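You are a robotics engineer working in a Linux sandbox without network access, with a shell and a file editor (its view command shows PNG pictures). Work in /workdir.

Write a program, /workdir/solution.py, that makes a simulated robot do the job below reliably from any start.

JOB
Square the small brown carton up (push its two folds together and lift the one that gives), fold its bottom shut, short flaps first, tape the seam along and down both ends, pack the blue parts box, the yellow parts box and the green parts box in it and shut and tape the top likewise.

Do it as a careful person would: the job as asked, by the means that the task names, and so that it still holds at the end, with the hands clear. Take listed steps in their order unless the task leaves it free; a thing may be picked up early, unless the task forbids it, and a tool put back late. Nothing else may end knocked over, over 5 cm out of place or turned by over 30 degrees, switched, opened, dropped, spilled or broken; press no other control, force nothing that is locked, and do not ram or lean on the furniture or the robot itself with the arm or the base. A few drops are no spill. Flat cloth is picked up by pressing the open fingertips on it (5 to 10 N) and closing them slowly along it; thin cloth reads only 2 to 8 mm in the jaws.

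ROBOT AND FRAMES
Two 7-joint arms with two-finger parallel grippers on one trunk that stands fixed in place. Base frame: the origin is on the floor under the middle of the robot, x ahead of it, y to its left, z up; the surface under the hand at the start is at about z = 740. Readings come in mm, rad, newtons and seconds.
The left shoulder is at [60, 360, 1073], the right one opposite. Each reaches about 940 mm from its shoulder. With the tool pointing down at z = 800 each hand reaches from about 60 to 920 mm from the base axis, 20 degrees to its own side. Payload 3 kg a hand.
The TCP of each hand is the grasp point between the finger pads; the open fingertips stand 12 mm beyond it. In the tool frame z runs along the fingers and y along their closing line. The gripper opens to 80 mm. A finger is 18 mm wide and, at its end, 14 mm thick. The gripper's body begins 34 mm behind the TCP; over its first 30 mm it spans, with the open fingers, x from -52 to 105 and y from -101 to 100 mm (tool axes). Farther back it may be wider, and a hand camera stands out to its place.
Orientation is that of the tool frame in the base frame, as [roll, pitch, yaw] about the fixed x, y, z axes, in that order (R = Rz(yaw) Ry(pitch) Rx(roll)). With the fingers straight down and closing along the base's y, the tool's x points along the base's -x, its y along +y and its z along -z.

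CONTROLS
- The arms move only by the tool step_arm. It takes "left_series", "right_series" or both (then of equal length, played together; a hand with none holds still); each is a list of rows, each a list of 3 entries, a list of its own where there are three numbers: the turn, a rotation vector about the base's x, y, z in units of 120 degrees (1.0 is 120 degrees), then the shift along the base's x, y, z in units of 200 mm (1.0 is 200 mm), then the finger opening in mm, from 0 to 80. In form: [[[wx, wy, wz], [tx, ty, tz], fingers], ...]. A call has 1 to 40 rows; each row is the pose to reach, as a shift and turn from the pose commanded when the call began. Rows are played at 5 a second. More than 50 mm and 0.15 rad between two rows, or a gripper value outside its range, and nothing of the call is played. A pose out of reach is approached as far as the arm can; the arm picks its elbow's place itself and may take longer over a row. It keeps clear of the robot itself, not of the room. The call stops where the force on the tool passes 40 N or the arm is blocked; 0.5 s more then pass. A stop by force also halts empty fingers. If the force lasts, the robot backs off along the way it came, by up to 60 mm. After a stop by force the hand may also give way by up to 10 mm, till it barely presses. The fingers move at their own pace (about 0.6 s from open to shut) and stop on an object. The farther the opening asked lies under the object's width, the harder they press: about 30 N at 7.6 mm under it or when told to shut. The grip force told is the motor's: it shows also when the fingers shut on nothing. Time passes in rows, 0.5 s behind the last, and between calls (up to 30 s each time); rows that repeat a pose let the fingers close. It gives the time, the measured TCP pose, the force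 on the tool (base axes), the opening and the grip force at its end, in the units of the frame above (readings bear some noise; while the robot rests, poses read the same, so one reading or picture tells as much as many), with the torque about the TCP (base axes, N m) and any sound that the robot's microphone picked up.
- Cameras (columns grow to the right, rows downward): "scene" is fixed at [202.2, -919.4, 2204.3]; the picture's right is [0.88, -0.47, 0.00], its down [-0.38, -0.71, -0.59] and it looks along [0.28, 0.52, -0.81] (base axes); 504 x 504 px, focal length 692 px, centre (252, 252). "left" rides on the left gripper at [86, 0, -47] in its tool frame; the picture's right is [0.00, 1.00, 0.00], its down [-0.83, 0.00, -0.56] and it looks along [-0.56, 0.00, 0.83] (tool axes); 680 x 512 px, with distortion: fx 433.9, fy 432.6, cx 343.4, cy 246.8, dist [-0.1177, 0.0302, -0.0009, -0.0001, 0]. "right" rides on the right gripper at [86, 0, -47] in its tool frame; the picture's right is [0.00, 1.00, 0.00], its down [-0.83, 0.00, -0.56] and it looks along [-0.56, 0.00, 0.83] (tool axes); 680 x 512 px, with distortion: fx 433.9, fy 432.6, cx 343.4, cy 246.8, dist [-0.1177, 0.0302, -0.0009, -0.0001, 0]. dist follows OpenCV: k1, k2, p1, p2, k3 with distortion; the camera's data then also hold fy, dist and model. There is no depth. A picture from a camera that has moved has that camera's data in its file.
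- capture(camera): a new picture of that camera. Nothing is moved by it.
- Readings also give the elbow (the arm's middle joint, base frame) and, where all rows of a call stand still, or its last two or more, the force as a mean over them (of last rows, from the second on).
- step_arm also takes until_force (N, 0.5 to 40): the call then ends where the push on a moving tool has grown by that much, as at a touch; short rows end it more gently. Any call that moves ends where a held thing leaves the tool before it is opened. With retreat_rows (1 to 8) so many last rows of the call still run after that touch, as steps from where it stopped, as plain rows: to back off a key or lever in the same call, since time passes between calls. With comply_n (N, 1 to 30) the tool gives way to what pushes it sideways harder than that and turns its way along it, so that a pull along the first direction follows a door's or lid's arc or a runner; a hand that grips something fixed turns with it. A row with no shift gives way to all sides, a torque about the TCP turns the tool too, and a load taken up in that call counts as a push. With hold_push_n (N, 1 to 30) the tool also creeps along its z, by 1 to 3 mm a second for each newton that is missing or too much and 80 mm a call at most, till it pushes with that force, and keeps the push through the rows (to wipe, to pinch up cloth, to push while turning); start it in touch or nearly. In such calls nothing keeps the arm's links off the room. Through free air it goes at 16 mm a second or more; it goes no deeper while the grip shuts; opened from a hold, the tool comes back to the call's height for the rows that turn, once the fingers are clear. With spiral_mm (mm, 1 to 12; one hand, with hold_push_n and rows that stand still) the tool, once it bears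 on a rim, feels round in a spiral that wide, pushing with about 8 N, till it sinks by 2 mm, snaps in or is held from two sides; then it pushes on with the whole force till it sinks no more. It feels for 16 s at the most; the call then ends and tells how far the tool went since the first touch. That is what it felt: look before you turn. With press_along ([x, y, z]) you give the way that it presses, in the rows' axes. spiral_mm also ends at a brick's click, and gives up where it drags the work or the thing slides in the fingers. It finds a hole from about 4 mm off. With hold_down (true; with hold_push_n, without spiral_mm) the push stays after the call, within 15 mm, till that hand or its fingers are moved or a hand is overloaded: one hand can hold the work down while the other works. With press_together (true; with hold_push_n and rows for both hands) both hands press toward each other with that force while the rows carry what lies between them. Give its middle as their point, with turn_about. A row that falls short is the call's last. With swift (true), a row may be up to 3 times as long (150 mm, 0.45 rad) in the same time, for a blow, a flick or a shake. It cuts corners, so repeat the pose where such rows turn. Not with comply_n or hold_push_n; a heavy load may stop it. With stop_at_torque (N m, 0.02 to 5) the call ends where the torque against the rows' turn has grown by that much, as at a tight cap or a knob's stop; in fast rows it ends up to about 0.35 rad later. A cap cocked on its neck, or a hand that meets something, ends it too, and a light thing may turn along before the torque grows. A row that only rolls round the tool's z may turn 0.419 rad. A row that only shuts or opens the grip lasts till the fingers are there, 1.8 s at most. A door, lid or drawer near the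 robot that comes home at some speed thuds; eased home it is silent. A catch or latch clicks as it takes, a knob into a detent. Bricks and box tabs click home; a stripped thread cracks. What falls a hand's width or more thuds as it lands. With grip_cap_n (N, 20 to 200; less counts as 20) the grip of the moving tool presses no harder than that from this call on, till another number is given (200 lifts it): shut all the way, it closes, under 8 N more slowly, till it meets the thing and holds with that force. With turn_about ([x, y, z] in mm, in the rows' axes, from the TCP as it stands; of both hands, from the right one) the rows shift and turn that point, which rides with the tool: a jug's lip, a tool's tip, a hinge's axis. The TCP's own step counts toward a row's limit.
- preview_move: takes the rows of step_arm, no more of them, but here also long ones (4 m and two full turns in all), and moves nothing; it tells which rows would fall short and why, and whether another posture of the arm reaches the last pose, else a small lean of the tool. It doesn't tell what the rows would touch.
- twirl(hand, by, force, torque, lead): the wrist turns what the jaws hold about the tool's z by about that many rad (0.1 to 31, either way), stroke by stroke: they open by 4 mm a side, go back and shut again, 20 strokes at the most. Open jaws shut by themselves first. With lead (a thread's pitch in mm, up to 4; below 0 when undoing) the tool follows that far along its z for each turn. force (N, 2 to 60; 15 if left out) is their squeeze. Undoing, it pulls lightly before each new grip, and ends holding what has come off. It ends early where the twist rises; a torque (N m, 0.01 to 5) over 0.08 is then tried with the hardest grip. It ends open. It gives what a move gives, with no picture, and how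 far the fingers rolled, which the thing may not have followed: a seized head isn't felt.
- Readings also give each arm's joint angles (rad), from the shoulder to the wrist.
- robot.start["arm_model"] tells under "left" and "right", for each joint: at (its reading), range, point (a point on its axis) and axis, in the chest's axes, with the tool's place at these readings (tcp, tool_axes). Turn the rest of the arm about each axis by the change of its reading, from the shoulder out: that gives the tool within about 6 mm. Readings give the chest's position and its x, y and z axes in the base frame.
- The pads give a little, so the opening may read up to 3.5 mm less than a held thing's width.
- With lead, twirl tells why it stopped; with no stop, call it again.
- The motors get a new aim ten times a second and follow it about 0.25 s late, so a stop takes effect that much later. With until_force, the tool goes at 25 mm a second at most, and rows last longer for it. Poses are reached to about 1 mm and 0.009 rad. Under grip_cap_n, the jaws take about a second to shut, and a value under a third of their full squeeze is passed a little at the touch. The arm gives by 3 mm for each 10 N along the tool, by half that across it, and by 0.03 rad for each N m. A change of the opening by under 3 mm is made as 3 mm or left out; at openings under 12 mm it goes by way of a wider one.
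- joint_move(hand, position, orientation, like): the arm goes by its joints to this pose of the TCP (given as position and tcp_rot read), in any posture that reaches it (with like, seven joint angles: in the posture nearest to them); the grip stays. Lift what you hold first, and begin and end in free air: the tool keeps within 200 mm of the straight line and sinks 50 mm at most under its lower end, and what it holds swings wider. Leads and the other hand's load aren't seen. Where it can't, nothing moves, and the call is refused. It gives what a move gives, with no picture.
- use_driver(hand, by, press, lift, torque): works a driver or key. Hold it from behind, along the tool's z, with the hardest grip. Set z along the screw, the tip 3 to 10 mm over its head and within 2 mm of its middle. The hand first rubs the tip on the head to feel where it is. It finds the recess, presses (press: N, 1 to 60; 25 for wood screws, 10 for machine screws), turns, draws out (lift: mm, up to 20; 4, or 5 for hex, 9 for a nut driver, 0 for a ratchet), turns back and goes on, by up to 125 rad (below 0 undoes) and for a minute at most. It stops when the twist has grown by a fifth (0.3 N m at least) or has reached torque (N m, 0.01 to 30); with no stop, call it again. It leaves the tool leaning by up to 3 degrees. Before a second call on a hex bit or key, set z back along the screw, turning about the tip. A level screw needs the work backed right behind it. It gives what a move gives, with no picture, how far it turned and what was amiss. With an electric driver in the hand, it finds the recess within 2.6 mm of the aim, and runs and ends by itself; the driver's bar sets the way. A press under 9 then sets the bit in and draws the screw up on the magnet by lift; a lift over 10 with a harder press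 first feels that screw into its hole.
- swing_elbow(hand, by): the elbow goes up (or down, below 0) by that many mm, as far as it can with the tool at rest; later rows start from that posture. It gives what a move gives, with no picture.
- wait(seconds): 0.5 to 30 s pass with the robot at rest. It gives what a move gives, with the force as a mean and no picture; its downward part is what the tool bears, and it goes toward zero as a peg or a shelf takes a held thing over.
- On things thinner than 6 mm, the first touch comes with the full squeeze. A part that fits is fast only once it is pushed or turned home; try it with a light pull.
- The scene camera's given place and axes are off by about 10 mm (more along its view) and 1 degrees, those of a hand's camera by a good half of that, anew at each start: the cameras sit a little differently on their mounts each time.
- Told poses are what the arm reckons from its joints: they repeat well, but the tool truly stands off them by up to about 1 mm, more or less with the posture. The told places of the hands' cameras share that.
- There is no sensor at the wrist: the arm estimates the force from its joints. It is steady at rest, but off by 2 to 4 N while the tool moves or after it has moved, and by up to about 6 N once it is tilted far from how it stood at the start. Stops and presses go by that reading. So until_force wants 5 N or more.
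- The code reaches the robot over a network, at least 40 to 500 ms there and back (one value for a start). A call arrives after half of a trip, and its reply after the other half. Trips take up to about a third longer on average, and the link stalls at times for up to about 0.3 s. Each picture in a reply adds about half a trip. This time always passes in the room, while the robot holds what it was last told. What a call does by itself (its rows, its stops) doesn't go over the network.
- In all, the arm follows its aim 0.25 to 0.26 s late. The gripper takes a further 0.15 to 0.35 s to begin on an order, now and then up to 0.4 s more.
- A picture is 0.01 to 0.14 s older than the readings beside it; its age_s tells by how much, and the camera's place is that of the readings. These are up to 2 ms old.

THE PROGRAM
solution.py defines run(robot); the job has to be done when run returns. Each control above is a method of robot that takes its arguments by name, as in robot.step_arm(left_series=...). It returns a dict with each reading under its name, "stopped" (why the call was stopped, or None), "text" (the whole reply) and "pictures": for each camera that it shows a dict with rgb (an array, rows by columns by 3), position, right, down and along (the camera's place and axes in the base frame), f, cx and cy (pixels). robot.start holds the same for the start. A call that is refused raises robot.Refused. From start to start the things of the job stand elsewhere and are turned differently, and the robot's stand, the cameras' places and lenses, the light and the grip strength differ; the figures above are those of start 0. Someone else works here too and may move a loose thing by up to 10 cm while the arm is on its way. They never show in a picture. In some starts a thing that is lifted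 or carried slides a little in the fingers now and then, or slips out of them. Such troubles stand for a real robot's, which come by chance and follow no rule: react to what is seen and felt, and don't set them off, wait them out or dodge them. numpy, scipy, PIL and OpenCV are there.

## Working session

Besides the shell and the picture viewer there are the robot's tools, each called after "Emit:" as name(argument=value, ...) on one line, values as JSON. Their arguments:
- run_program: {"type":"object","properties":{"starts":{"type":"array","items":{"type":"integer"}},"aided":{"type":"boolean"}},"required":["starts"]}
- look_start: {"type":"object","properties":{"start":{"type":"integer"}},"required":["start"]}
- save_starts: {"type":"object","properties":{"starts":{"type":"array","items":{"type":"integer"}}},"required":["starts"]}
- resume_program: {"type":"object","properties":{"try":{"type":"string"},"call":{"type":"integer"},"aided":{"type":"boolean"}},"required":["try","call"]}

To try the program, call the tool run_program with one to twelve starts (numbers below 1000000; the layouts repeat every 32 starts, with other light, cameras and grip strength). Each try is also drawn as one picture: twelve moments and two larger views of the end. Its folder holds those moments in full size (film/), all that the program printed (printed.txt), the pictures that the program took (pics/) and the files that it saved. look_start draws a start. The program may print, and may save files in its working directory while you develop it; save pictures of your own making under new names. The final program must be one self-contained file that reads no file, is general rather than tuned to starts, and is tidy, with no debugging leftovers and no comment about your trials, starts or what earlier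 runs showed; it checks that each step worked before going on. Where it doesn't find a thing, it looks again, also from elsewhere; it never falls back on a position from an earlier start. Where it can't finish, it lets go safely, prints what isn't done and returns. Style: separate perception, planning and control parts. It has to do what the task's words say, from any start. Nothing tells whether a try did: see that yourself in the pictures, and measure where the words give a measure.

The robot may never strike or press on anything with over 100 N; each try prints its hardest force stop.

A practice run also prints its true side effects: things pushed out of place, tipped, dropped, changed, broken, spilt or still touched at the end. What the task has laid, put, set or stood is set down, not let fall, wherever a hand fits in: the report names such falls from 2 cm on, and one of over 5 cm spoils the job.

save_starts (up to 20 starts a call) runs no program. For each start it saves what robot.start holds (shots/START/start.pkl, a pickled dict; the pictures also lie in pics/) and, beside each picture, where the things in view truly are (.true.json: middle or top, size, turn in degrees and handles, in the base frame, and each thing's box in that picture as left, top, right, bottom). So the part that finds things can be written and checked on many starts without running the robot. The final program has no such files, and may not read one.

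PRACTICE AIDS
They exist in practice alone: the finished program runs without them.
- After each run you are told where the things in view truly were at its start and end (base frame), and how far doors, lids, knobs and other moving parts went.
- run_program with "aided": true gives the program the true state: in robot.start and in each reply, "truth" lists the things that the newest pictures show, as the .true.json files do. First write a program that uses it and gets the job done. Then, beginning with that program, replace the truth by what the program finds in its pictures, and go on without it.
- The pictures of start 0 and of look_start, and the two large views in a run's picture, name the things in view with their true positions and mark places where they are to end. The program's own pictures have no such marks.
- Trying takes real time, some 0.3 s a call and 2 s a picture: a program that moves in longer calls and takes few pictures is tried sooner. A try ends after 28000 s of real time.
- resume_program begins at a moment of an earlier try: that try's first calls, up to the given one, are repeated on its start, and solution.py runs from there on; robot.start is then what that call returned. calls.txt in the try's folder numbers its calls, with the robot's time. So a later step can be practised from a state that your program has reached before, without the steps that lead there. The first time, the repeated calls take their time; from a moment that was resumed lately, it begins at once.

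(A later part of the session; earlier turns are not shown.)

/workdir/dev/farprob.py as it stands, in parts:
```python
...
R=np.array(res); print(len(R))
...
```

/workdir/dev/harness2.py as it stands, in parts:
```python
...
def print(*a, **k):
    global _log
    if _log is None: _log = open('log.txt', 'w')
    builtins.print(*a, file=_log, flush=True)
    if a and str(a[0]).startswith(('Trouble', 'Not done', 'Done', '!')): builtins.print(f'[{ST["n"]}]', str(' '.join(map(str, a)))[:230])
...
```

View /workdir/runs/081_start208/film.png

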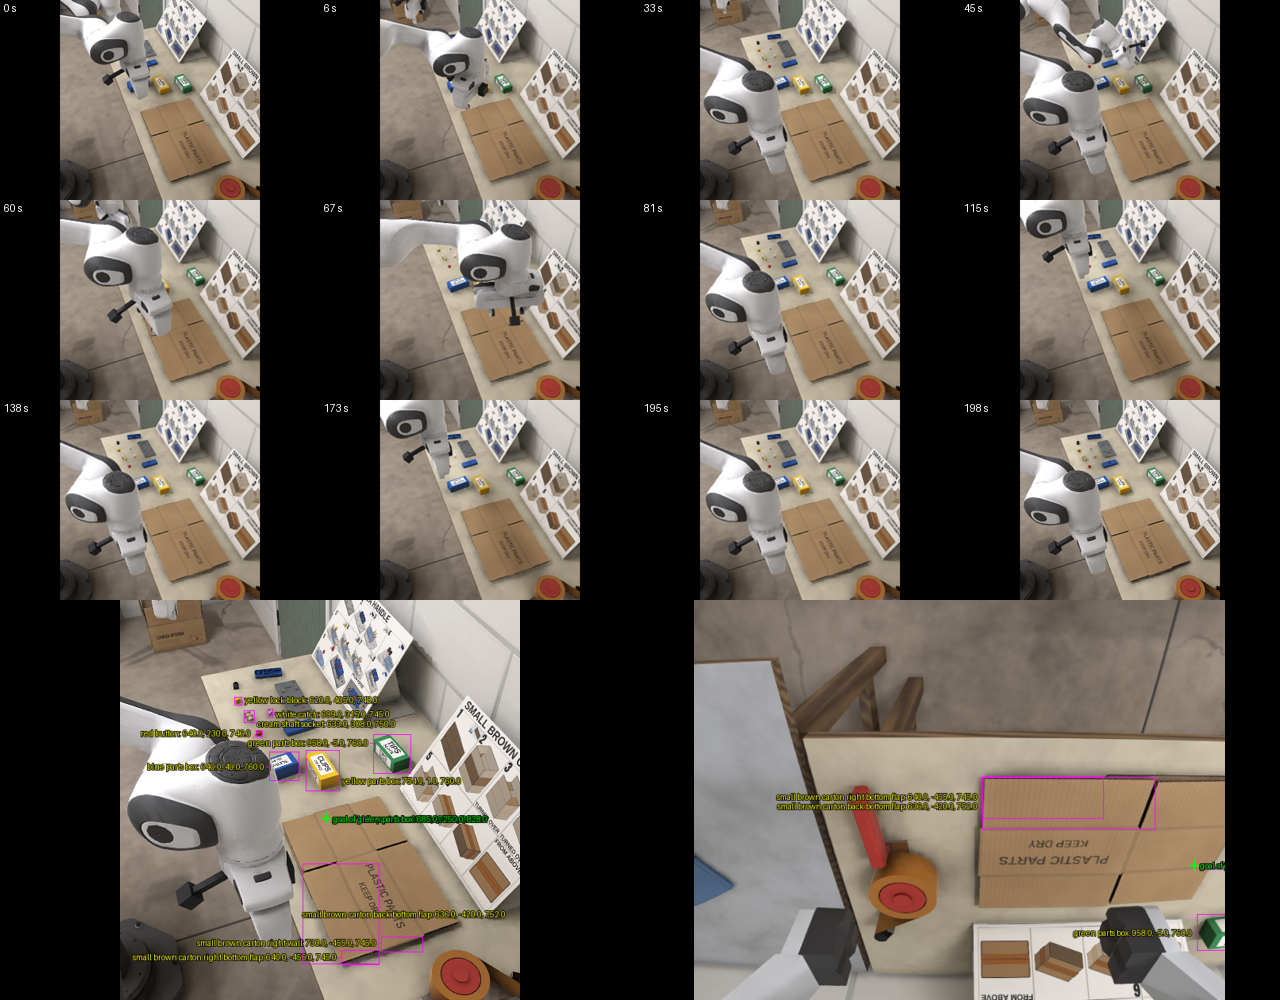

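```bash
cd /workdir && cat >> dev/farprob.py <<'E'
bad=R[R[:,4]>897]; print('beyond:',len(bad),'near corner pct',np.percentile(bad[:,4],[25,50,75,90,99]).round(),'centre pct',np.percentile(bad[:,5],[25,50,75,90,99]).round())
print('per layout',np.bincount(bad[:,0].astype(int),minlength=32))
E
python3 dev/farprob.py; cat dev/lay.py; cat dev/x6.py; grep -h "! moved" runs/*/log.txt | sort | uniq | head -40
```

```text
9600
17/22 {890: np.float64(5.4), 898: np.float64(4.3), 903: np.float64(3.7), 914: np.float64(2.3), 925: np.float64(1.2), 940: np.float64(0.3)}
12 {890: np.float64(4.0), 898: np.float64(3.3), 903: np.float64(2.6), 914: np.float64(1.4), 925: np.float64(0.6), 940: np.float64(0.1)}
6 {890: np.float64(3.3), 898: np.float64(2.3), 903: np.float64(1.7), 914: np.float64(0.9), 925: np.float64(0.3), 940: np.float64(0.0)}
0 {890: np.float64(2.4), 898: np.float64(1.5), 903: np.float64(1.1), 914: np.float64(0.5), 925: np.float64(0.2), 940: np.float64(0.0)}
centre {890: np.float64(9.7), 898: np.float64(8.5), 903: np.float64(7.5), 914: np.float64(5.6), 925: np.float64(4.2), 940: np.float64(2.3)}
beyond: 154 near corner pct [902. 909. 916. 924. 932.] centre pct [945. 956. 964. 972. 981.]
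per layout [ 0  7  0  2  8  4  0 18  0  0 13  0 29 36  0  0  9  0  1  0  0  0  6  0
  1  0  3  0  8  9  0  0]
import json,glob,numpy as np,cv2
def things(s):
    T={}
    for f in sorted(glob.glob(f'/workdir/shots/{s}/pics/*.true.json')):
        d=json.load(open(f)); d=d['things'] if isinstance(d,dict) else d
        for x in d: T[x['name']]=x
    return T
if __name__=='__main__':
  S=0.2; W,H=270,130; im=np.full((H*8,W*4,3),255,np.uint8)
  for s in range(32):
    T=things(s); o=np.array([(s%4)*W,(s//4)*H])
    px=lambda p:(o+np.array([(550-p[1])*S,(1080-p[0])*S])).astype(int)
    def rect(c,yaw,a0,a1,b0,b1,col):
        e=np.array([np.cos(np.radians(yaw)),np.sin(np.radians(yaw))]); n=np.array([-e[1],e[0]])
        cv2.polylines(im,[np.array([px(np.array(c[:2])+a*e+b*n) for a,b in((a0,b0),(a1,b0),(a1,b1),(a0,b1))])],True,col,1)
    cv2.line(im,px((548,550)),px((548,-620)),(0,0,0)); cv2.line(im,px((548,0)),px((500,0)),(0,0,0))
    c=T.get('small brown carton'); line=f'{s:2d} '
    if c: rect(c['centre'],c['yaw'],-120,290,-136,136,(40,90,140)); line+=f"C{c['centre'][:2]} {c['yaw']} "
    for n,col in(('blue',(255,0,0)),('yellow',(0,190,220)),('green',(0,150,0))):
        b=T.get(n+' parts box')
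        if b: rect(b['centre'],b['yaw'],-55,55,-26,26,col); line+=f"{n[0]}{b['centre'][:2]} "
    for n,x in T.items():
        if 'gun' in n: cv2.circle(im,px(x['centre']),8,(0,0,255)); line+=f"GUN{x['centre']} {x['yaw']} {x.get('handles')}"
        elif 'carton' not in n and 'parts box' not in n and 'centre' in x: cv2.circle(im,px(x['centre']),2,(100,100,100))
    cv2.putText(im,str(s),o+(3,12),0,.4,(0,0,0)); print(line.replace('.0',''))
  cv2.imwrite('/tmp/m.png',im)
def experiment(job):
    arms = job.arms
    job.look_round()
    def pull(hand, colour, d, lean, press, dist=30, off=0):
        box = job.boxes[colour]; out = box.p - SHOULDERS[hand]
        half = np.maximum(box.size / 2 - (d, d, 99), 0); spot = np.clip(box.local(SHOULDERS[hand]) * (1, 1, 0), -half, half) if off == 0 else vec(*off, 0) * half * -np.sign(out @ box.R)
        pose = Frame(box.points(spot), heading(out)).pose(box.size[2] * Z, 0, lean, np.copysign(180, MIDDLE_SPIN[hand]), by=TIP_FAR_SIDE)
        way = -unit(out * (1, 1, 0))
        if np.linalg.norm(arms.aim[hand].p - pose.p) > 200: job.hover(hand, pose + 110 * Z + 40 * way)
        arms.move(**{hand: [0, pose + 8 * Z]}, step=25, rest=1)
        e0 = arms.measured(hand).p - pose.p
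        arms.move(**{hand: pose + -press * Z}, step=4, rest=1, touching=True)
        f = arms.force(hand); lag = arms.lag(hand)
        arms.move(**{hand: pose + -press * Z + dist * way}, step=9, rest=1, touching=True)
        arms.move(**{hand: [pose + 12 * Z + dist * way, pose + 110 * Z + (dist + 40) * way]}, step=30)
        job.boxes[colour] = Box(box.p + dist * way, box.yaw, box.size)
        job.see_box(hand, colour); new = job.boxes[colour]
        print('!', colour, f'd{d} lean{lean} press{press} r{np.linalg.norm((box.points(spot) - SHOULDERS[hand])[:2]):.0f} rel{wrap(box.yaw - heading(out), 180):.0f}', 'e0', e0, 'F', f, 'lag', lag, 'went', round((new.p - box.p) @ way, 1), 'of', dist, 'turn', round(wrap(new.yaw - box.yaw, 180)))
    for a in [('right', 'yellow', 10, 42, 4.5, 20), ('right', 'yellow', 6, 42, 4.5, 20), ('right', 'yellow', 3, 42, 4.5, 20), ('right', 'yellow', 3, 42, 2, 20), ('right', 'yellow', 12, 45, 4.5, 20),
              ('right', 'green', 12, 42, 4.5, 20, (0, 1)), ('right', 'green', 6, 42, 4.5, 20, (0, 1)), ('right', 'green', 6, 42, 2, 20, (0, 1)), ('right', 'green', 6, 42, 4.5, 20, (1, 1))]:
        try: pull(*a)
        except Trouble as t: print('!', a, t)
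! moved blue p [602.  -6. 760.] -> [632.  19. 760.] tilt 0 in liftbox
! moved blue p [602.  96. 760.] -> [620. 163. 760.] tilt 0 in liftbox
! moved blue p [602. 223. 760.] -> [741.  -6. 760.] tilt 0 in liftbox
! moved blue p [605.   3. 760.] -> [655.  31. 760.] tilt 0 in liftbox
! moved blue p [625.   8. 760.] -> [655.  29. 760.] tilt 0 in liftbox
! moved blue p [630.  90. 760.] -> [631. 152. 760.] tilt 0 in liftbox
! moved blue p [631. 152. 760.] -> [645.  97. 760.] tilt 0 in pick
! moved blue p [632.  82. 760.] -> [635. 148. 760.] tilt 0 in pick
! moved blue p [637. 227. 760.] -> [716.  42. 760.] tilt 0 in liftbox
! moved blue p [643.  27. 760.] -> [609. 175. 760.] tilt 0 in liftbox
! moved blue p [643.  27. 760.] -> [620.  67. 760.] tilt 0 in liftbox
! moved blue p [645.  97. 760.] -> [655.  56. 760.] tilt 0 in pick
! moved blue p [655. -23. 760.] -> [668.  18. 760.] tilt 0 in liftbox
! moved blue p [661. 160. 760.] -> [654. 125. 760.] tilt 0 in liftbox
! moved blue p [668.  18. 760.] -> [675.  41. 760.] tilt 0 in lookround
! moved blue p [689. -23. 760.] -> [620.  67. 760.] tilt 0 in liftbox
! moved blue p [689. -23. 760.] -> [633.  66. 760.] tilt 0 in liftbox
! moved green  [631. 104. 760.] -> [647. 130. 760.] tilt 0 in dragbox
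! moved green  [656.  30. 760.] -> [681.  98. 760.] tilt 0 in pick
! moved green  [716.  -5. 760.] -> [654.  29. 760.] tilt 0 in liftbox
! moved green  [716.  -5. 760.] -> [750.  87. 760.] tilt 0 in pick
! moved green  [750.  11. 760.] -> [632. 102. 760.] tilt 0 in liftbox
! moved green  [750.  11. 760.] -> [842.  43. 760.] tilt 0 in pick
! moved green  [750. -43. 760.] -> [620. 161. 760.] tilt 0 in liftbox
! moved green  [758.  57. 760.] -> [681.  -5. 760.] tilt 0 in liftbox
! moved green  [775.  76. 760.] -> [680.  -6. 760.] tilt 0 in liftbox
! moved green  [775. 210. 760.] -> [664.  -8. 760.] tilt 0 in liftbox
! moved green  [775. 210. 760.] -> [689.  38. 760.] tilt 0 in lookround
! moved green  [776.  75. 760.] -> [691.  -6. 760.] tilt 0 in liftbox
! moved green  [776. 102. 760.] -> [669.  -5. 760.] tilt 0 in liftbox
! moved green  [777. 127. 760.] -> [680.  -7. 760.] tilt 0 in liftbox
! moved green  [780. 134. 760.] -> [670.  -5. 760.] tilt 0 in liftbox
! moved green  [791.   4. 760.] -> [774.  -5. 760.] tilt 0 in ?
! moved green  [798. 162. 760.] -> [681.  -7. 760.] tilt 0 in liftbox
! moved green  [801. 163. 760.] -> [749. 105. 760.] tilt 0 in dragbox
! moved green  [809.  12. 760.] -> [791.   4. 760.] tilt 0 in ?
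! moved green  [809. 172. 760.] -> [681.  -6. 760.] tilt 0 in liftbox
! moved green  [809. 172. 760.] -> [780. 134. 760.] tilt 0 in lookround
! moved green  [826.  21. 760.] -> [809.  12. 760.] tilt 0 in ?
! moved green  [857. -65. 760.] -> [918. -37. 760.] tilt 0 in dragbox
```

View /workdir/runs/081_start208/film/11_198s.png

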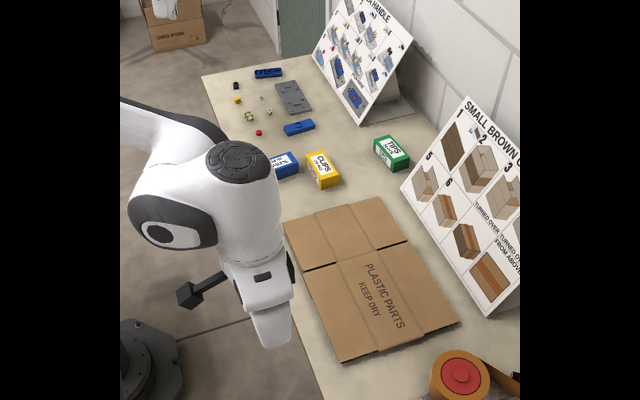

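```bash
cd /workdir && grep -H "! moved" runs/*/log.txt | grep -E "in (pick|dragbox)" | sed -E 's/runs\/[0-9]+_start//; s/\/log.txt:! moved//; s/tilt 0//' | sort -n | uniq | awk '!s[$1$2]++' | head -40; ls runs | sed -E 's/.*start//' | sort -n | uniq | wc -l; grep -n "BOX_LIES" src/*; sed -n '/^def box_blocks/,/^def lies_in/p' src/3_see.py
```

```text
35 yellow [731.  41. 760.] -> [767.  88. 760.]  in pick
41 green  [750.  11. 760.] -> [842.  43. 760.]  in pick
57 yellow [655.  31. 760.] -> [617.  67. 760.]  in pick
69 blue p [632.  82. 760.] -> [635. 148. 760.]  in pick
72 yellow [730.  40. 760.] -> [688.  73. 760.]  in pick
75 green  [656.  30. 760.] -> [681.  98. 760.]  in pick
85 green  [801. 163. 760.] -> [749. 105. 760.]  in dragbox
100 yellow [730. 140. 760.] -> [775. 114. 760.]  in pick
107 green  [716.  -5. 760.] -> [750.  87. 760.]  in pick
110 green  [857. -65. 760.] -> [918. -37. 760.]  in dragbox
115 yellow [730. -60. 760.] -> [ 803. -110.  760.]  in pick
120 yellow [632. 149. 760.] -> [584. 182. 760.]  in pick
123 yellow [756.  23. 760.] -> [663.  22. 760.]  in pick
131 yellow [731.  41. 760.] -> [816.  52. 760.]  in pick
140 blue p [631. 152. 760.] -> [645.  97. 760.]  in pick
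169 green  [631. 104. 760.] -> [647. 130. 760.]  in dragbox
70
src/3_see.py:497:BOX_LIES = (BOX, BOX[[0, 2, 1]], BOX[[1, 2, 0]])
src/3_see.py:522:    for size in BOX_LIES:
def box_blocks(size, x, y, yaw, lift=0.0):
    return placed([block(size[0] / 2, size[1] / 2, (0, size[2]))], vec(x, y, TABLE + lift), turn(yaw * Z))


def held_box_blocks(pose, size):
    return placed([block(size[0] / 2 + 15, size[1] / 2 + 3, (-12, size[2] + 5))], pose.p, pose.R)


def hand_blocks(pose, gap, own):
    """The parts of a hand that may hide something from a camera."""
    parts = [block(x, sorted(side * (gap / 2 + np.array(y))), z) for side in (1, -1)
             for x, y, z in ((11, (-1, 17), (-15, 13)), (13, (-1, 34), (-45, -4)))]
    if not own:
        parts += [block((-55, 32), 105, (-125, -32)), block((30, 112), 25, (-80, -20)), block(55, 55, (-270, -125))]
    return placed(parts, pose.p, pose.R)


class Camera:
    """What has been learnt about a hand's camera: how it truly sits on its mount, and its colour cast."""

    def __init__(self):
        self.mount, self.cast = np.zeros(6), vec(0.08, 0.2)


class View:
    """A picture freed of its lens distortion, with the camera's pose."""

    SIZE = (768, 576)

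    def __init__(self, picture, camera, in_the_way):
        self.source = picture, camera, in_the_way
        self.camera, self.f, self.centre = camera, picture['f'], (vec(*self.SIZE) - 1) / 2
        u, _, v = np.linalg.svd(np.column_stack([picture[axis] for axis in ('right', 'down', 'along')]))
        self.told_R, self.told_p = u @ v, np.array(picture['position'], float)
        matrix = lambda fx, fy, cx, cy: np.array([(fx, 0, cx), (0, fy, cy), (0, 0, 1)], float)
        maps = cv2.initUndistortRectifyMap(matrix(self.f, picture.get('fy', self.f), picture['cx'], picture['cy']),
                                           np.array(picture.get('dist', np.zeros(5)), float), None,
                                           matrix(self.f, self.f, *self.centre), self.SIZE, cv2.CV_32FC1)
        self.rgb = cv2.remap(picture['rgb'], *maps, cv2.INTER_LINEAR, borderMode=cv2.BORDER_REPLICATE)
        self.settle()
        within = cv2.remap(np.ones(picture['rgb'].shape[:2], np.uint8), *maps, cv2.INTER_NEAREST)
        self.clear = cv2.erode(within & ~self.silhouette(in_the_way), np.ones((7, 7), np.uint8), borderValue=0)
        self.known = {}

    def settle(self):
        """Take on the camera's true seat."""
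        self.R, self.p = self.told_R @ turn(self.camera.mount[:3]), self.told_p + self.told_R @ self.camera.mount[3:]

    def depth(self, points):
        return (points - self.p) @ self.R[:, 2]

    def project(self, points):
        seen = (points - self.p) @ self.R
        return self.centre + self.f * seen[..., :2] / np.maximum(seen[..., 2:], 1)

    def rays(self, pixels):
        """The directions of these pixels in the camera's own axes."""
        return unit(np.column_stack([(pixels - self.centre) / self.f, np.ones(len(pixels))]))

    def onto(self, pixels, height):
        """Where these pixels meet the level at this height."""
        rays = self.rays(pixels) @ self.R.T
        return self.p + rays * (height - self.p[2]) / np.minimum(rays[:, 2:], -1e-3)

    def read(self, image, pixels):
        """The image's values at a table of pixels; 0 outside it."""
        return cv2.remap(image, np.clip(pixels, -9, 9999).astype(np.float32), None, cv2.INTER_LINEAR)

    def sample(self, image, points):
        """The image's values where a row of points is seen."""
        return self.read(image, self.project(points)[:, None])[:, 0]

    def shows(self, points):
        return (self.sample(self.clear, points) > 0) & (self.depth(points) > 25)

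    def silhouette(self, blocks, shrink=1):
        mask = np.zeros((self.SIZE[1] // shrink, self.SIZE[0] // shrink), np.uint8)
        points = spots_in(blocks, UNIT_CORNERS)
        if self.depth(points).min() < 10:
            points = spots_in(blocks, np.linspace(UNIT_EDGES[:, 0], UNIT_EDGES[:, 1], 25).reshape(-1, 3))
        pixels = (16 * ((self.project(points) + 0.5) / shrink - 0.5)).astype(np.int32)
        for own, ahead in zip(pixels, self.depth(points) >= 10):
            if ahead.any():
                cv2.fillConvexPoly(mask, cv2.convexHull(own[ahead]), 1, shift=4)
        return mask

    @property
    @functools.lru_cache(maxsize=4)
    def shades(self):
        """For each pixel the logarithms of green, of red over green and of green over blue."""
        logs = np.log(cv2.GaussianBlur(self.rgb.astype(np.float32), None, 0.7) + 6)
        return cv2.transform(logs, np.array([(0, 1, 0), (1, -1, 0), (0, 1, -1)], float))

    def tint(self):
        """The colour of each pixel, whatever its brightness, with the table's colour as zero."""
        return self.shades[..., 1:] - self.camera.cast.astype(np.float32)

    def likeness(self, stuff):
        """For each pixel, 1 where it has the colour of this stuff, falling to 0 where it has not."""
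        if stuff == 'gun':
            return np.minimum(self.likeness('red') + self.likeness('tape'), 1)
        if stuff not in self.known:
            (a, b), least, most, spread = TINTS[stuff]
            share, aside = cv2.split(cv2.transform(self.tint(), np.array([(a, b), (b, -a)]) / (a * a + b * b)))
            margin = np.minimum(np.minimum(share - least, most - share), spread * np.maximum(share, 1) - np.abs(aside))
            self.known[stuff] = (255 * np.clip(0.5 + 5 * margin, 0, 1)).astype(np.uint8)
        return self.known[stuff] / np.float32(255)

    def evidence(self, stuff, hiders, shrink):
        """A small picture: positive where the stuff is seen, negative where neither it nor what may hide it is."""
        own, covers = self.likeness(stuff), np.max([self.likeness(other) for other in hiders], 0)
        votes = own - (1 - own) * (1 - covers) * (0.3 if stuff in COLOURS else 1)
        brightest = np.max(cv2.split(cv2.GaussianBlur(self.rgb, None, 0.7)), 0).astype(np.float32)
        votes *= self.clear * np.clip((brightest - 12) / 15, 0, 1)
        return cv2.resize(votes, None, fx=1 / shrink, fy=1 / shrink, interpolation=cv2.INTER_AREA)


# Each stuff's usual tint, the least and the most of it that counts, and how far the hue may stray.
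TINTS = {'card': ((0.155, 0.16), 0.55, 2.6, 0.4), 'tape': ((0.36, 0.6), 0.65, 2, 0.2),
         'blue': ((-0.58, -0.72), 0.5, 2, 0.3), 'yellow': ((0.17, 1.3), 0.5, 2, 0.13),
         'green': ((-0.79, 0.33), 0.5, 2, 0.35), 'red': ((0.98, -0.04), 0.55, 2, 0.25)}


def calibrate(views, cameras):
    """Learn each camera's seat from how the views agree, and its cast from the table. True if they can be learnt."""
    sift, matcher = cv2.SIFT_create(900, contrastThreshold=0.02), cv2.BFMatcher()
    features = [sift.detectAndCompute(cv2.cvtColor(view.rgb, cv2.COLOR_RGB2GRAY), view.clear) for view in views]
    pairs, rays = [], []
    ray = lambda index, feature: views[index].rays(np.array([features[index][0][feature].pt]))[0]
    for i, j in itertools.combinations(range(len(views)), 2):
        if min(len(features[i][0]), len(features[j][0])) > 2 and np.linalg.norm(views[i].p - views[j].p) > 30:
            for best, second in matcher.knnMatch(features[i][1], features[j][1], k=2):
                if best.distance < 0.7 * second.distance:
                    pairs.append((i, j))
                    rays.append((ray(i, best.queryIdx), ray(j, best.trainIdx)))
    if len(pairs) < 60:
        return False
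    pairs, rays = np.array(pairs), np.array(rays)
    usual = np.tile([0.5] * 3 + [5.0] * 3, len(cameras))

    def misses(mounts):
        for camera, mount in zip(cameras, mounts.reshape(-1, 6)):
            camera.mount = mount
        for view in views:
            view.settle()
        ways = np.einsum('nkij,nkj->nki', np.array([view.R for view in views])[pairs], rays)
        base = np.diff(np.array([view.p for view in views])[pairs], axis=1)
        normals = np.cross(base, ways)
        return views[0].f * np.sum(normals[:, 0] * ways[:, 1], 1) / np.linalg.norm(normals, axis=(1, 2))

    mounts = np.zeros(len(usual))
    near = np.abs(misses(mounts)) < 20
    for scale in (3, 1, 0.4):
        mounts = least_squares(lambda m: np.append(misses(m)[near], 0.3 * m / usual), mounts, loss='cauchy',
                               f_scale=scale, x_scale=usual).x
    misses(mounts)
    for camera in cameras:
        camera.cast = table_tint([view for view in views if view.camera is camera])
    return True


def table_tint(views):
    """The colour of the table in one camera's views: a common one there, with that of card common as well."""
    spots = np.array([(x, y, TABLE) for x in range(560, 860, 8) for y in range(-700, 500, 8)], float)
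    tints = np.vstack([view.sample(view.shades, spots)[view.shows(spots), 1:] for view in views])
    near = lambda tint, reach: np.linalg.norm(tints - tint, axis=1) < reach
    weight = lambda tint: near(tint, 0.035).sum() * np.sqrt(near(tint + TINTS['card'][0], 0.07).sum() + 50)
    tint = max(tints[::25], key=weight)
    return np.median(tints[near(tint, 0.04)], 0)


class Fitter:
    """Fits a model, a function from a few numbers to blocks, to what some views show.

    Colours are compared in cells that are about `grain` wide at the model's `place`.
    `stuffs` are its own and those that may hide it. Only its first `solid` blocks have edges.
    """

    SHARES = (np.arange(8) + 0.5) / 8
    EDGE_SPOTS = (UNIT_EDGES[:, :1] + SHARES[:, None] * (UNIT_EDGES[:, 1:] - UNIT_EDGES[:, :1])).reshape(-1, 3)
    EDGE_WAYS = np.repeat(UNIT_EDGES[:, 1] - UNIT_EDGES[:, 0], len(SHARES), 0) / len(SHARES)

    def __init__(self, model, views, stuffs, place, grain, solid=None):
        self.whole, self.views, self.grain = model, views, grain
        self.model = lambda *values: model(*values)[:solid]
        wanted = [grain * view.f / np.linalg.norm(place - view.p) for view in views]
        self.shrinks = [min((2, 3, 4, 6, 8), key=lambda shrink: abs(shrink - own)) for own in wanted]
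        self.votes = [view.evidence(stuffs[0], stuffs[1:], shrink) for view, shrink in zip(views, self.shrinks)]
        self.dice = np.random.default_rng(1)

    def cover(self, values):
        """How much more of the stuff than of anything else the model's silhouettes cover."""
        blocks = self.whole(*values)
        return sum(cv2.sumElems(votes * view.silhouette(blocks, shrink))[0]
                   for view, votes, shrink in zip(self.views, self.votes, self.shrinks))

    def search(self, guess, spread, rounds=10, count=60):
        """The values near a guess that cover best, by drawing ever closer round the best so far."""
        middle, spread = np.array(guess, float), np.array(spread, float)
        kept = [(self.cover(middle), middle)]
        for _ in range(rounds):
            drawn = middle + spread * self.dice.normal(size=(count, len(middle)))
            kept += [(self.cover(values), values) for values in drawn]
            kept = sorted(kept, key=lambda entry: -entry[0])[:count // 6]
            best = np.array([values for _, values in kept])
            middle, spread = (best[0] + best.mean(0)) / 2, 0.75 * best.std(0) + 0.25 * spread
        return kept[0][1]

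    def edges(self, view, blocks, reach):
        """The spots on the model's edges that a view shows, their normals, and the picture's change along these."""
        points = spots_in(blocks, self.EDGE_SPOTS).reshape(-1, 3)
        ways = (self.EDGE_WAYS @ blocks[:, 1:]).reshape(-1, 3)
        index = np.flatnonzero((np.linalg.norm(ways, axis=1) > 1.5) & view.shows(points))
        index = index[~hidden(points[index], view.p, blocks)]
        if not len(index):
            return index, np.zeros((0, 2)), np.zeros((0, 2)), np.zeros((0, 2 * reach + 1))
        pixels = view.project(points[index])
        run = view.project(points[index] + 0.01 * ways[index]) - pixels
        length = np.linalg.norm(run, axis=1, keepdims=True) + 1e-9
        normals, run = run[:, ::-1] * (1, -1) / length, run / length * np.minimum(100 * length, 40)
        grid = (pixels[:, None, None] + np.arange(-reach - 1, reach + 2)[:, None, None] * normals[:, None, None]
                + np.linspace(-0.45, 0.45, 9)[:, None] * run[:, None, None]).reshape(len(index), -1, 2)
        shape = len(index), 2 * reach + 3, 9, -1
        profiles = view.read(view.shades, grid).reshape(shape).mean(2)
        clear = view.read(view.clear, grid).reshape(shape).min((2, 3))
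        sharpness = np.linalg.norm((profiles[:, 2:] - profiles[:, :-2]) * (0.5, 1.2, 1.0), axis=2)
        return index, pixels, normals, sharpness * clear[:, 2:] * clear[:, :-2]

    @staticmethod
    def trust(sharpness):
        return sharpness ** 2 / (sharpness ** 2 + 0.03 ** 2)

    def support(self, values, reach=1):
        """For each spot on the model's visible edges, how clearly the picture has an edge there."""
        blocks = self.model(*values)
        return np.concatenate([self.trust(self.edges(view, blocks, reach)[3].max(1)) for view in self.views] + [[0.0]])

    def merit(self, values, reach=1):
        return np.sum(self.support(values, reach) - 0.4)

    def scan(self, values, which, choices):
        """The values with one of them set to the choice that the edges bear out best."""
        tries = [values] + [np.where(np.arange(len(values)) == which, choice, values) for choice in choices]
        return max(tries, key=lambda own: self.merit(own, 3))

    def polish(self, values, spread, tries):
        """Refine from several starts close by, since the two edges of a thin panel are easily taken for each other."""
        starts = [values + 0.4 * np.array(spread) * self.dice.normal(size=len(values)) * (k > 0) for k in range(tries)]
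        return max((self.refine(start, spread, (6, 3, 3)) for start in starts), key=self.merit)

    def refine(self, values, spread, reaches):
        """Draw the model's edges onto the edges in the pictures."""
        start, spread = np.array(values, float), np.array(spread, float)
        values = start
        for reach in reaches:
            blocks, matches = self.model(*values), []
            for view in self.views:
                index, pixels, normals, sharpness = self.edges(view, blocks, reach)
                before, peak, after = sharpness[:, :-2], sharpness[:, 1:-1], sharpness[:, 2:]
                steps = np.arange(1 - reach, reach)
                liking = ((peak > before) & (peak >= after)) * self.trust(peak) * np.exp(-(steps / reach) ** 2)
                best = np.arange(len(index)), liking.argmax(1)
                bend = np.maximum(2 * (2 * peak - before - after)[best], 1e-6)
                offset = np.clip(steps[best[1]] + (after - before)[best] / bend, -reach, reach)
                depth = view.depth(spots_in(blocks, self.EDGE_SPOTS).reshape(-1, 3)[index])
                weight = self.trust(peak[best]) * (liking[best] > 0) / np.hypot(0.25 * reach, 0.4 * view.f / depth)
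                matches.append((view, index, normals, np.sum(pixels * normals, 1) + offset, weight))

            def misses(own):
                points = spots_in(self.model(*own), self.EDGE_SPOTS).reshape(-1, 3)
                return np.concatenate([weight * (np.sum(view.project(points[index]) * normals, 1) - goal)
                                       for view, index, normals, goal, weight in matches] + [(own - start) / spread])

            values = least_squares(misses, values, loss='cauchy', x_scale=spread, max_nfev=8).x
        return values

    def agreement(self, values):
        """How well the stuff ends at the model's outline, from 0 to 1, and how long a piece of outline shows."""
        blocks, sums = self.whole(*values), np.zeros((2, 2))
        for view, votes, shrink in zip(self.views, self.votes, self.shrinks):
            inside = view.silhouette(blocks, shrink)
            grown = lambda mask, by: cv2.dilate(mask, np.ones((2 * by + 1, 2 * by + 1), np.uint8))
            bands = (grown(1 - inside, 2) - grown(1 - inside, 1), 1), (grown(inside, 2) - grown(inside, 1), -1)
            sums += [(np.sum(band * (sign * votes > 0.1)), np.sum(band * (np.abs(votes) > 0.1)))
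                     for band, sign in bands]
        return (sums[:, 0] / (sums[:, 1] + 1)).min(), sums[:, 1].min() * self.grain


def disc_blocks(middle, radius, z):
    return [placed([block(radius * cos(15), radius * sin(15), z)], middle, turn(30 * k * Z))[0] for k in range(6)]


HANDLE_BLOCK = block((-114, 13), 9.5, 13.5)
GUN_PARTS = {'red': [HANDLE_BLOCK, *disc_blocks(GUN_HUB, 35.7, (22, 24))],
             'gun': [HANDLE_BLOCK, *disc_blocks(GUN_HUB, 55.5, 24)]}


def gun_blocks(gun, stuff):
    """The gun's red parts, which are its handle and the hub of its roll; or its handle and the whole roll."""
    return placed(GUN_PARTS[stuff], gun.p, gun.R @ gun.tilt)


def carton_values(carton):
    return vec(*carton.p[:2], carton.yaw, carton.opening, *carton.flaps)


def carton_model(height):
    return lying_blocks if height == TABLE else lambda *values: standing_blocks(height, *values)


def carton_fitter(views, carton):
    return Fitter(carton_model(carton.p[2]), views, ('card', 'tape', 'red', *COLOURS), carton.p, 3.5, solid=-1)


def looseness(carton):
    """How far off the opening and the flaps' angles may be: a bent flap rests anywhere, unless it is held shut."""
    if carton.opening < 10:
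        return np.full(5, 0.01)
    return np.append(3, np.select([carton.flaps < 15, carton.flaps == 90], [2, 0.01], 10))


def fit_carton(views, guess, loose=None):
    """How well the carton fits near a guess, and the carton as it fits best, or None."""
    fitter, start = carton_fitter(views, guess), carton_values(guess)
    loose, found = looseness(guess) if loose is None else np.maximum(loose, 0.01), [(0, None)]
    spread = vec(6, 6, 2, *np.minimum(loose, 4))
    for place, yaw, count in ((8, 3, 48), (35, 8, 90), (70, 14, 150), (70, 25, 240)):
        values = fitter.refine(fitter.search(start, [place, place, yaw, *loose], 14, count), spread, (10, 6))
        for flap in 4 + np.flatnonzero(loose[1:] > 5):
            choices = np.arange(-12, 95, 3.0)
            values = fitter.scan(values, flap, choices[np.abs(choices - start[flap]) < 2.5 * loose[flap - 3]])
        values = fitter.polish(values, spread, 5)
        share, length = fitter.agreement(values)
        score = share + fitter.support(values, 2).mean()
        INFO.append((place, round(float(share), 2), int(length), round(float(score - share), 2)))
        if length > 250 and share > 0.75 and score > 1.4:
            found.append((score, Carton((*values[:2], guess.p[2]), values[2], values[3], values[4:])))
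            if score > (1.5 if guess.opening < 10 else 1.68):
                break
    return max(found, key=lambda entry: entry[0])


def middle_of_card(views):
    """The middle of the part of the table that most views show to have the colour of card."""
    spots = np.array([(x, y, TABLE) for x in range(500, 920, 10) for y in range(-700, 500, 10)], float)
    votes = sum(view.shows(spots) * (view.sample(view.likeness('card'), spots) - 0.6) for view in views)
    return np.median(spots[votes >= 0.3 * votes.max()], 0) if votes.max() > 0 else spots.mean(0)


def find_carton(views, last, bottom_taped):
    """The carton in any state that it may have got into since it was last seen, or None."""
    lies = last if last and last.p[2] == TABLE else Frame(middle_of_card(views) - (LEFT_FOLD + RIGHT_FOLD) / 2 * Y, 0)
    flat = Carton(lies.p, lies.yaw, 2)
    if last is None:
        guesses = [(flat, None)]
    elif bottom_taped:
        standing = lambda rim, flaps: Carton((*last.p[:2], rim), last.yaw, 88, [flaps] * 4)
        guesses = [(standing(RIM_BOTTOM_UP, 90), None), (standing(RIM_UPRIGHT, 0), None),
                   (standing(RIM_UPRIGHT, 45), [3] + [25] * 4)]
    else:
        guesses = [(flat, None), (Carton(flat.p, flat.yaw, 60, (0, 20, 0, 0)), (25, 2, 20, 2, 2))]
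        if last.p[2] > TABLE:
            guesses = [(Carton(last.p, last.yaw, 86, [45] * 4), [4] + [25] * 4)] + guesses
    found = [(0, None)]
    for guess, loose in [(last, None)] * (last is not None) + guesses:
        middle = guess.points((0, -80 if guess.p[2] == TABLE else 0, 0))
        found.append(fit_carton(best_views(views, middle, 4), guess, loose))
        if found[-1][0] > 1.72:
            break
    return max(found, key=lambda entry: entry[0])[1]


def carton_stays(views, carton):
    """Whether these views, which may be too close to fit it by, have the carton where it was."""
    share, length = carton_fitter(views, carton).agreement(carton_values(carton))
    INFO.append((round(float(share), 2), int(length)))
    return share > 0.5 or length < 60


def tape_shows(views, carton, spots):
    """Whether the colour at all these spots of the seam is that of tape, between card on both sides."""
    across = np.array([-46, -12, 12, 46])[:, None, None] * X
    points, seen, taped = carton.points(spots + across), False, False
    for view in views:
        shown = view.shows(points.reshape(-1, 3)).reshape(4, -1).all(0)
        blurred = cv2.GaussianBlur(2 * view.shades[..., 1] + view.shades[..., 2], None, 1.5)
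        orange = view.read(blurred, view.project(points))
        contrast = orange[1:3].min(0) - orange[::3].max(0)
        seen, taped = seen | shown, taped | shown & (contrast > 0.12)
        INFO.append((int(shown.sum()), int(100 * contrast[shown].min(initial=9)), int(100 * contrast[shown].max(initial=-9))))
    return seen.mean() > 0.6 and taped[seen].all()


def patches(views, stuff, height, least):
    """Where on the table the views show patches of a stuff, taken to lie at this height and to cover `least` mm²."""
    spots = []
    for view in views:
        mask = cv2.morphologyEx((view.likeness(stuff) > 0.5) * view.clear, cv2.MORPH_CLOSE, np.ones((15, 15), np.uint8))
        _, _, stats, middles = cv2.connectedComponentsWithStats(mask)
        places = view.onto(middles[1:], height)
        areas = stats[1:, cv2.CC_STAT_AREA] * (view.depth(places) / view.f) ** 2
        spots += [(area, place) for area, place in zip(areas, places)
                  if area > least and 470 < place[0] < 1010 and abs(place[1]) < 900]
    kept = []
    for _, place in sorted(spots, key=lambda spot: -spot[0]):
        if all(np.linalg.norm(place - other) > 35 for other in kept):
            kept.append(place)
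    return kept[:8]


def lies_in(views, colour, carton):
```

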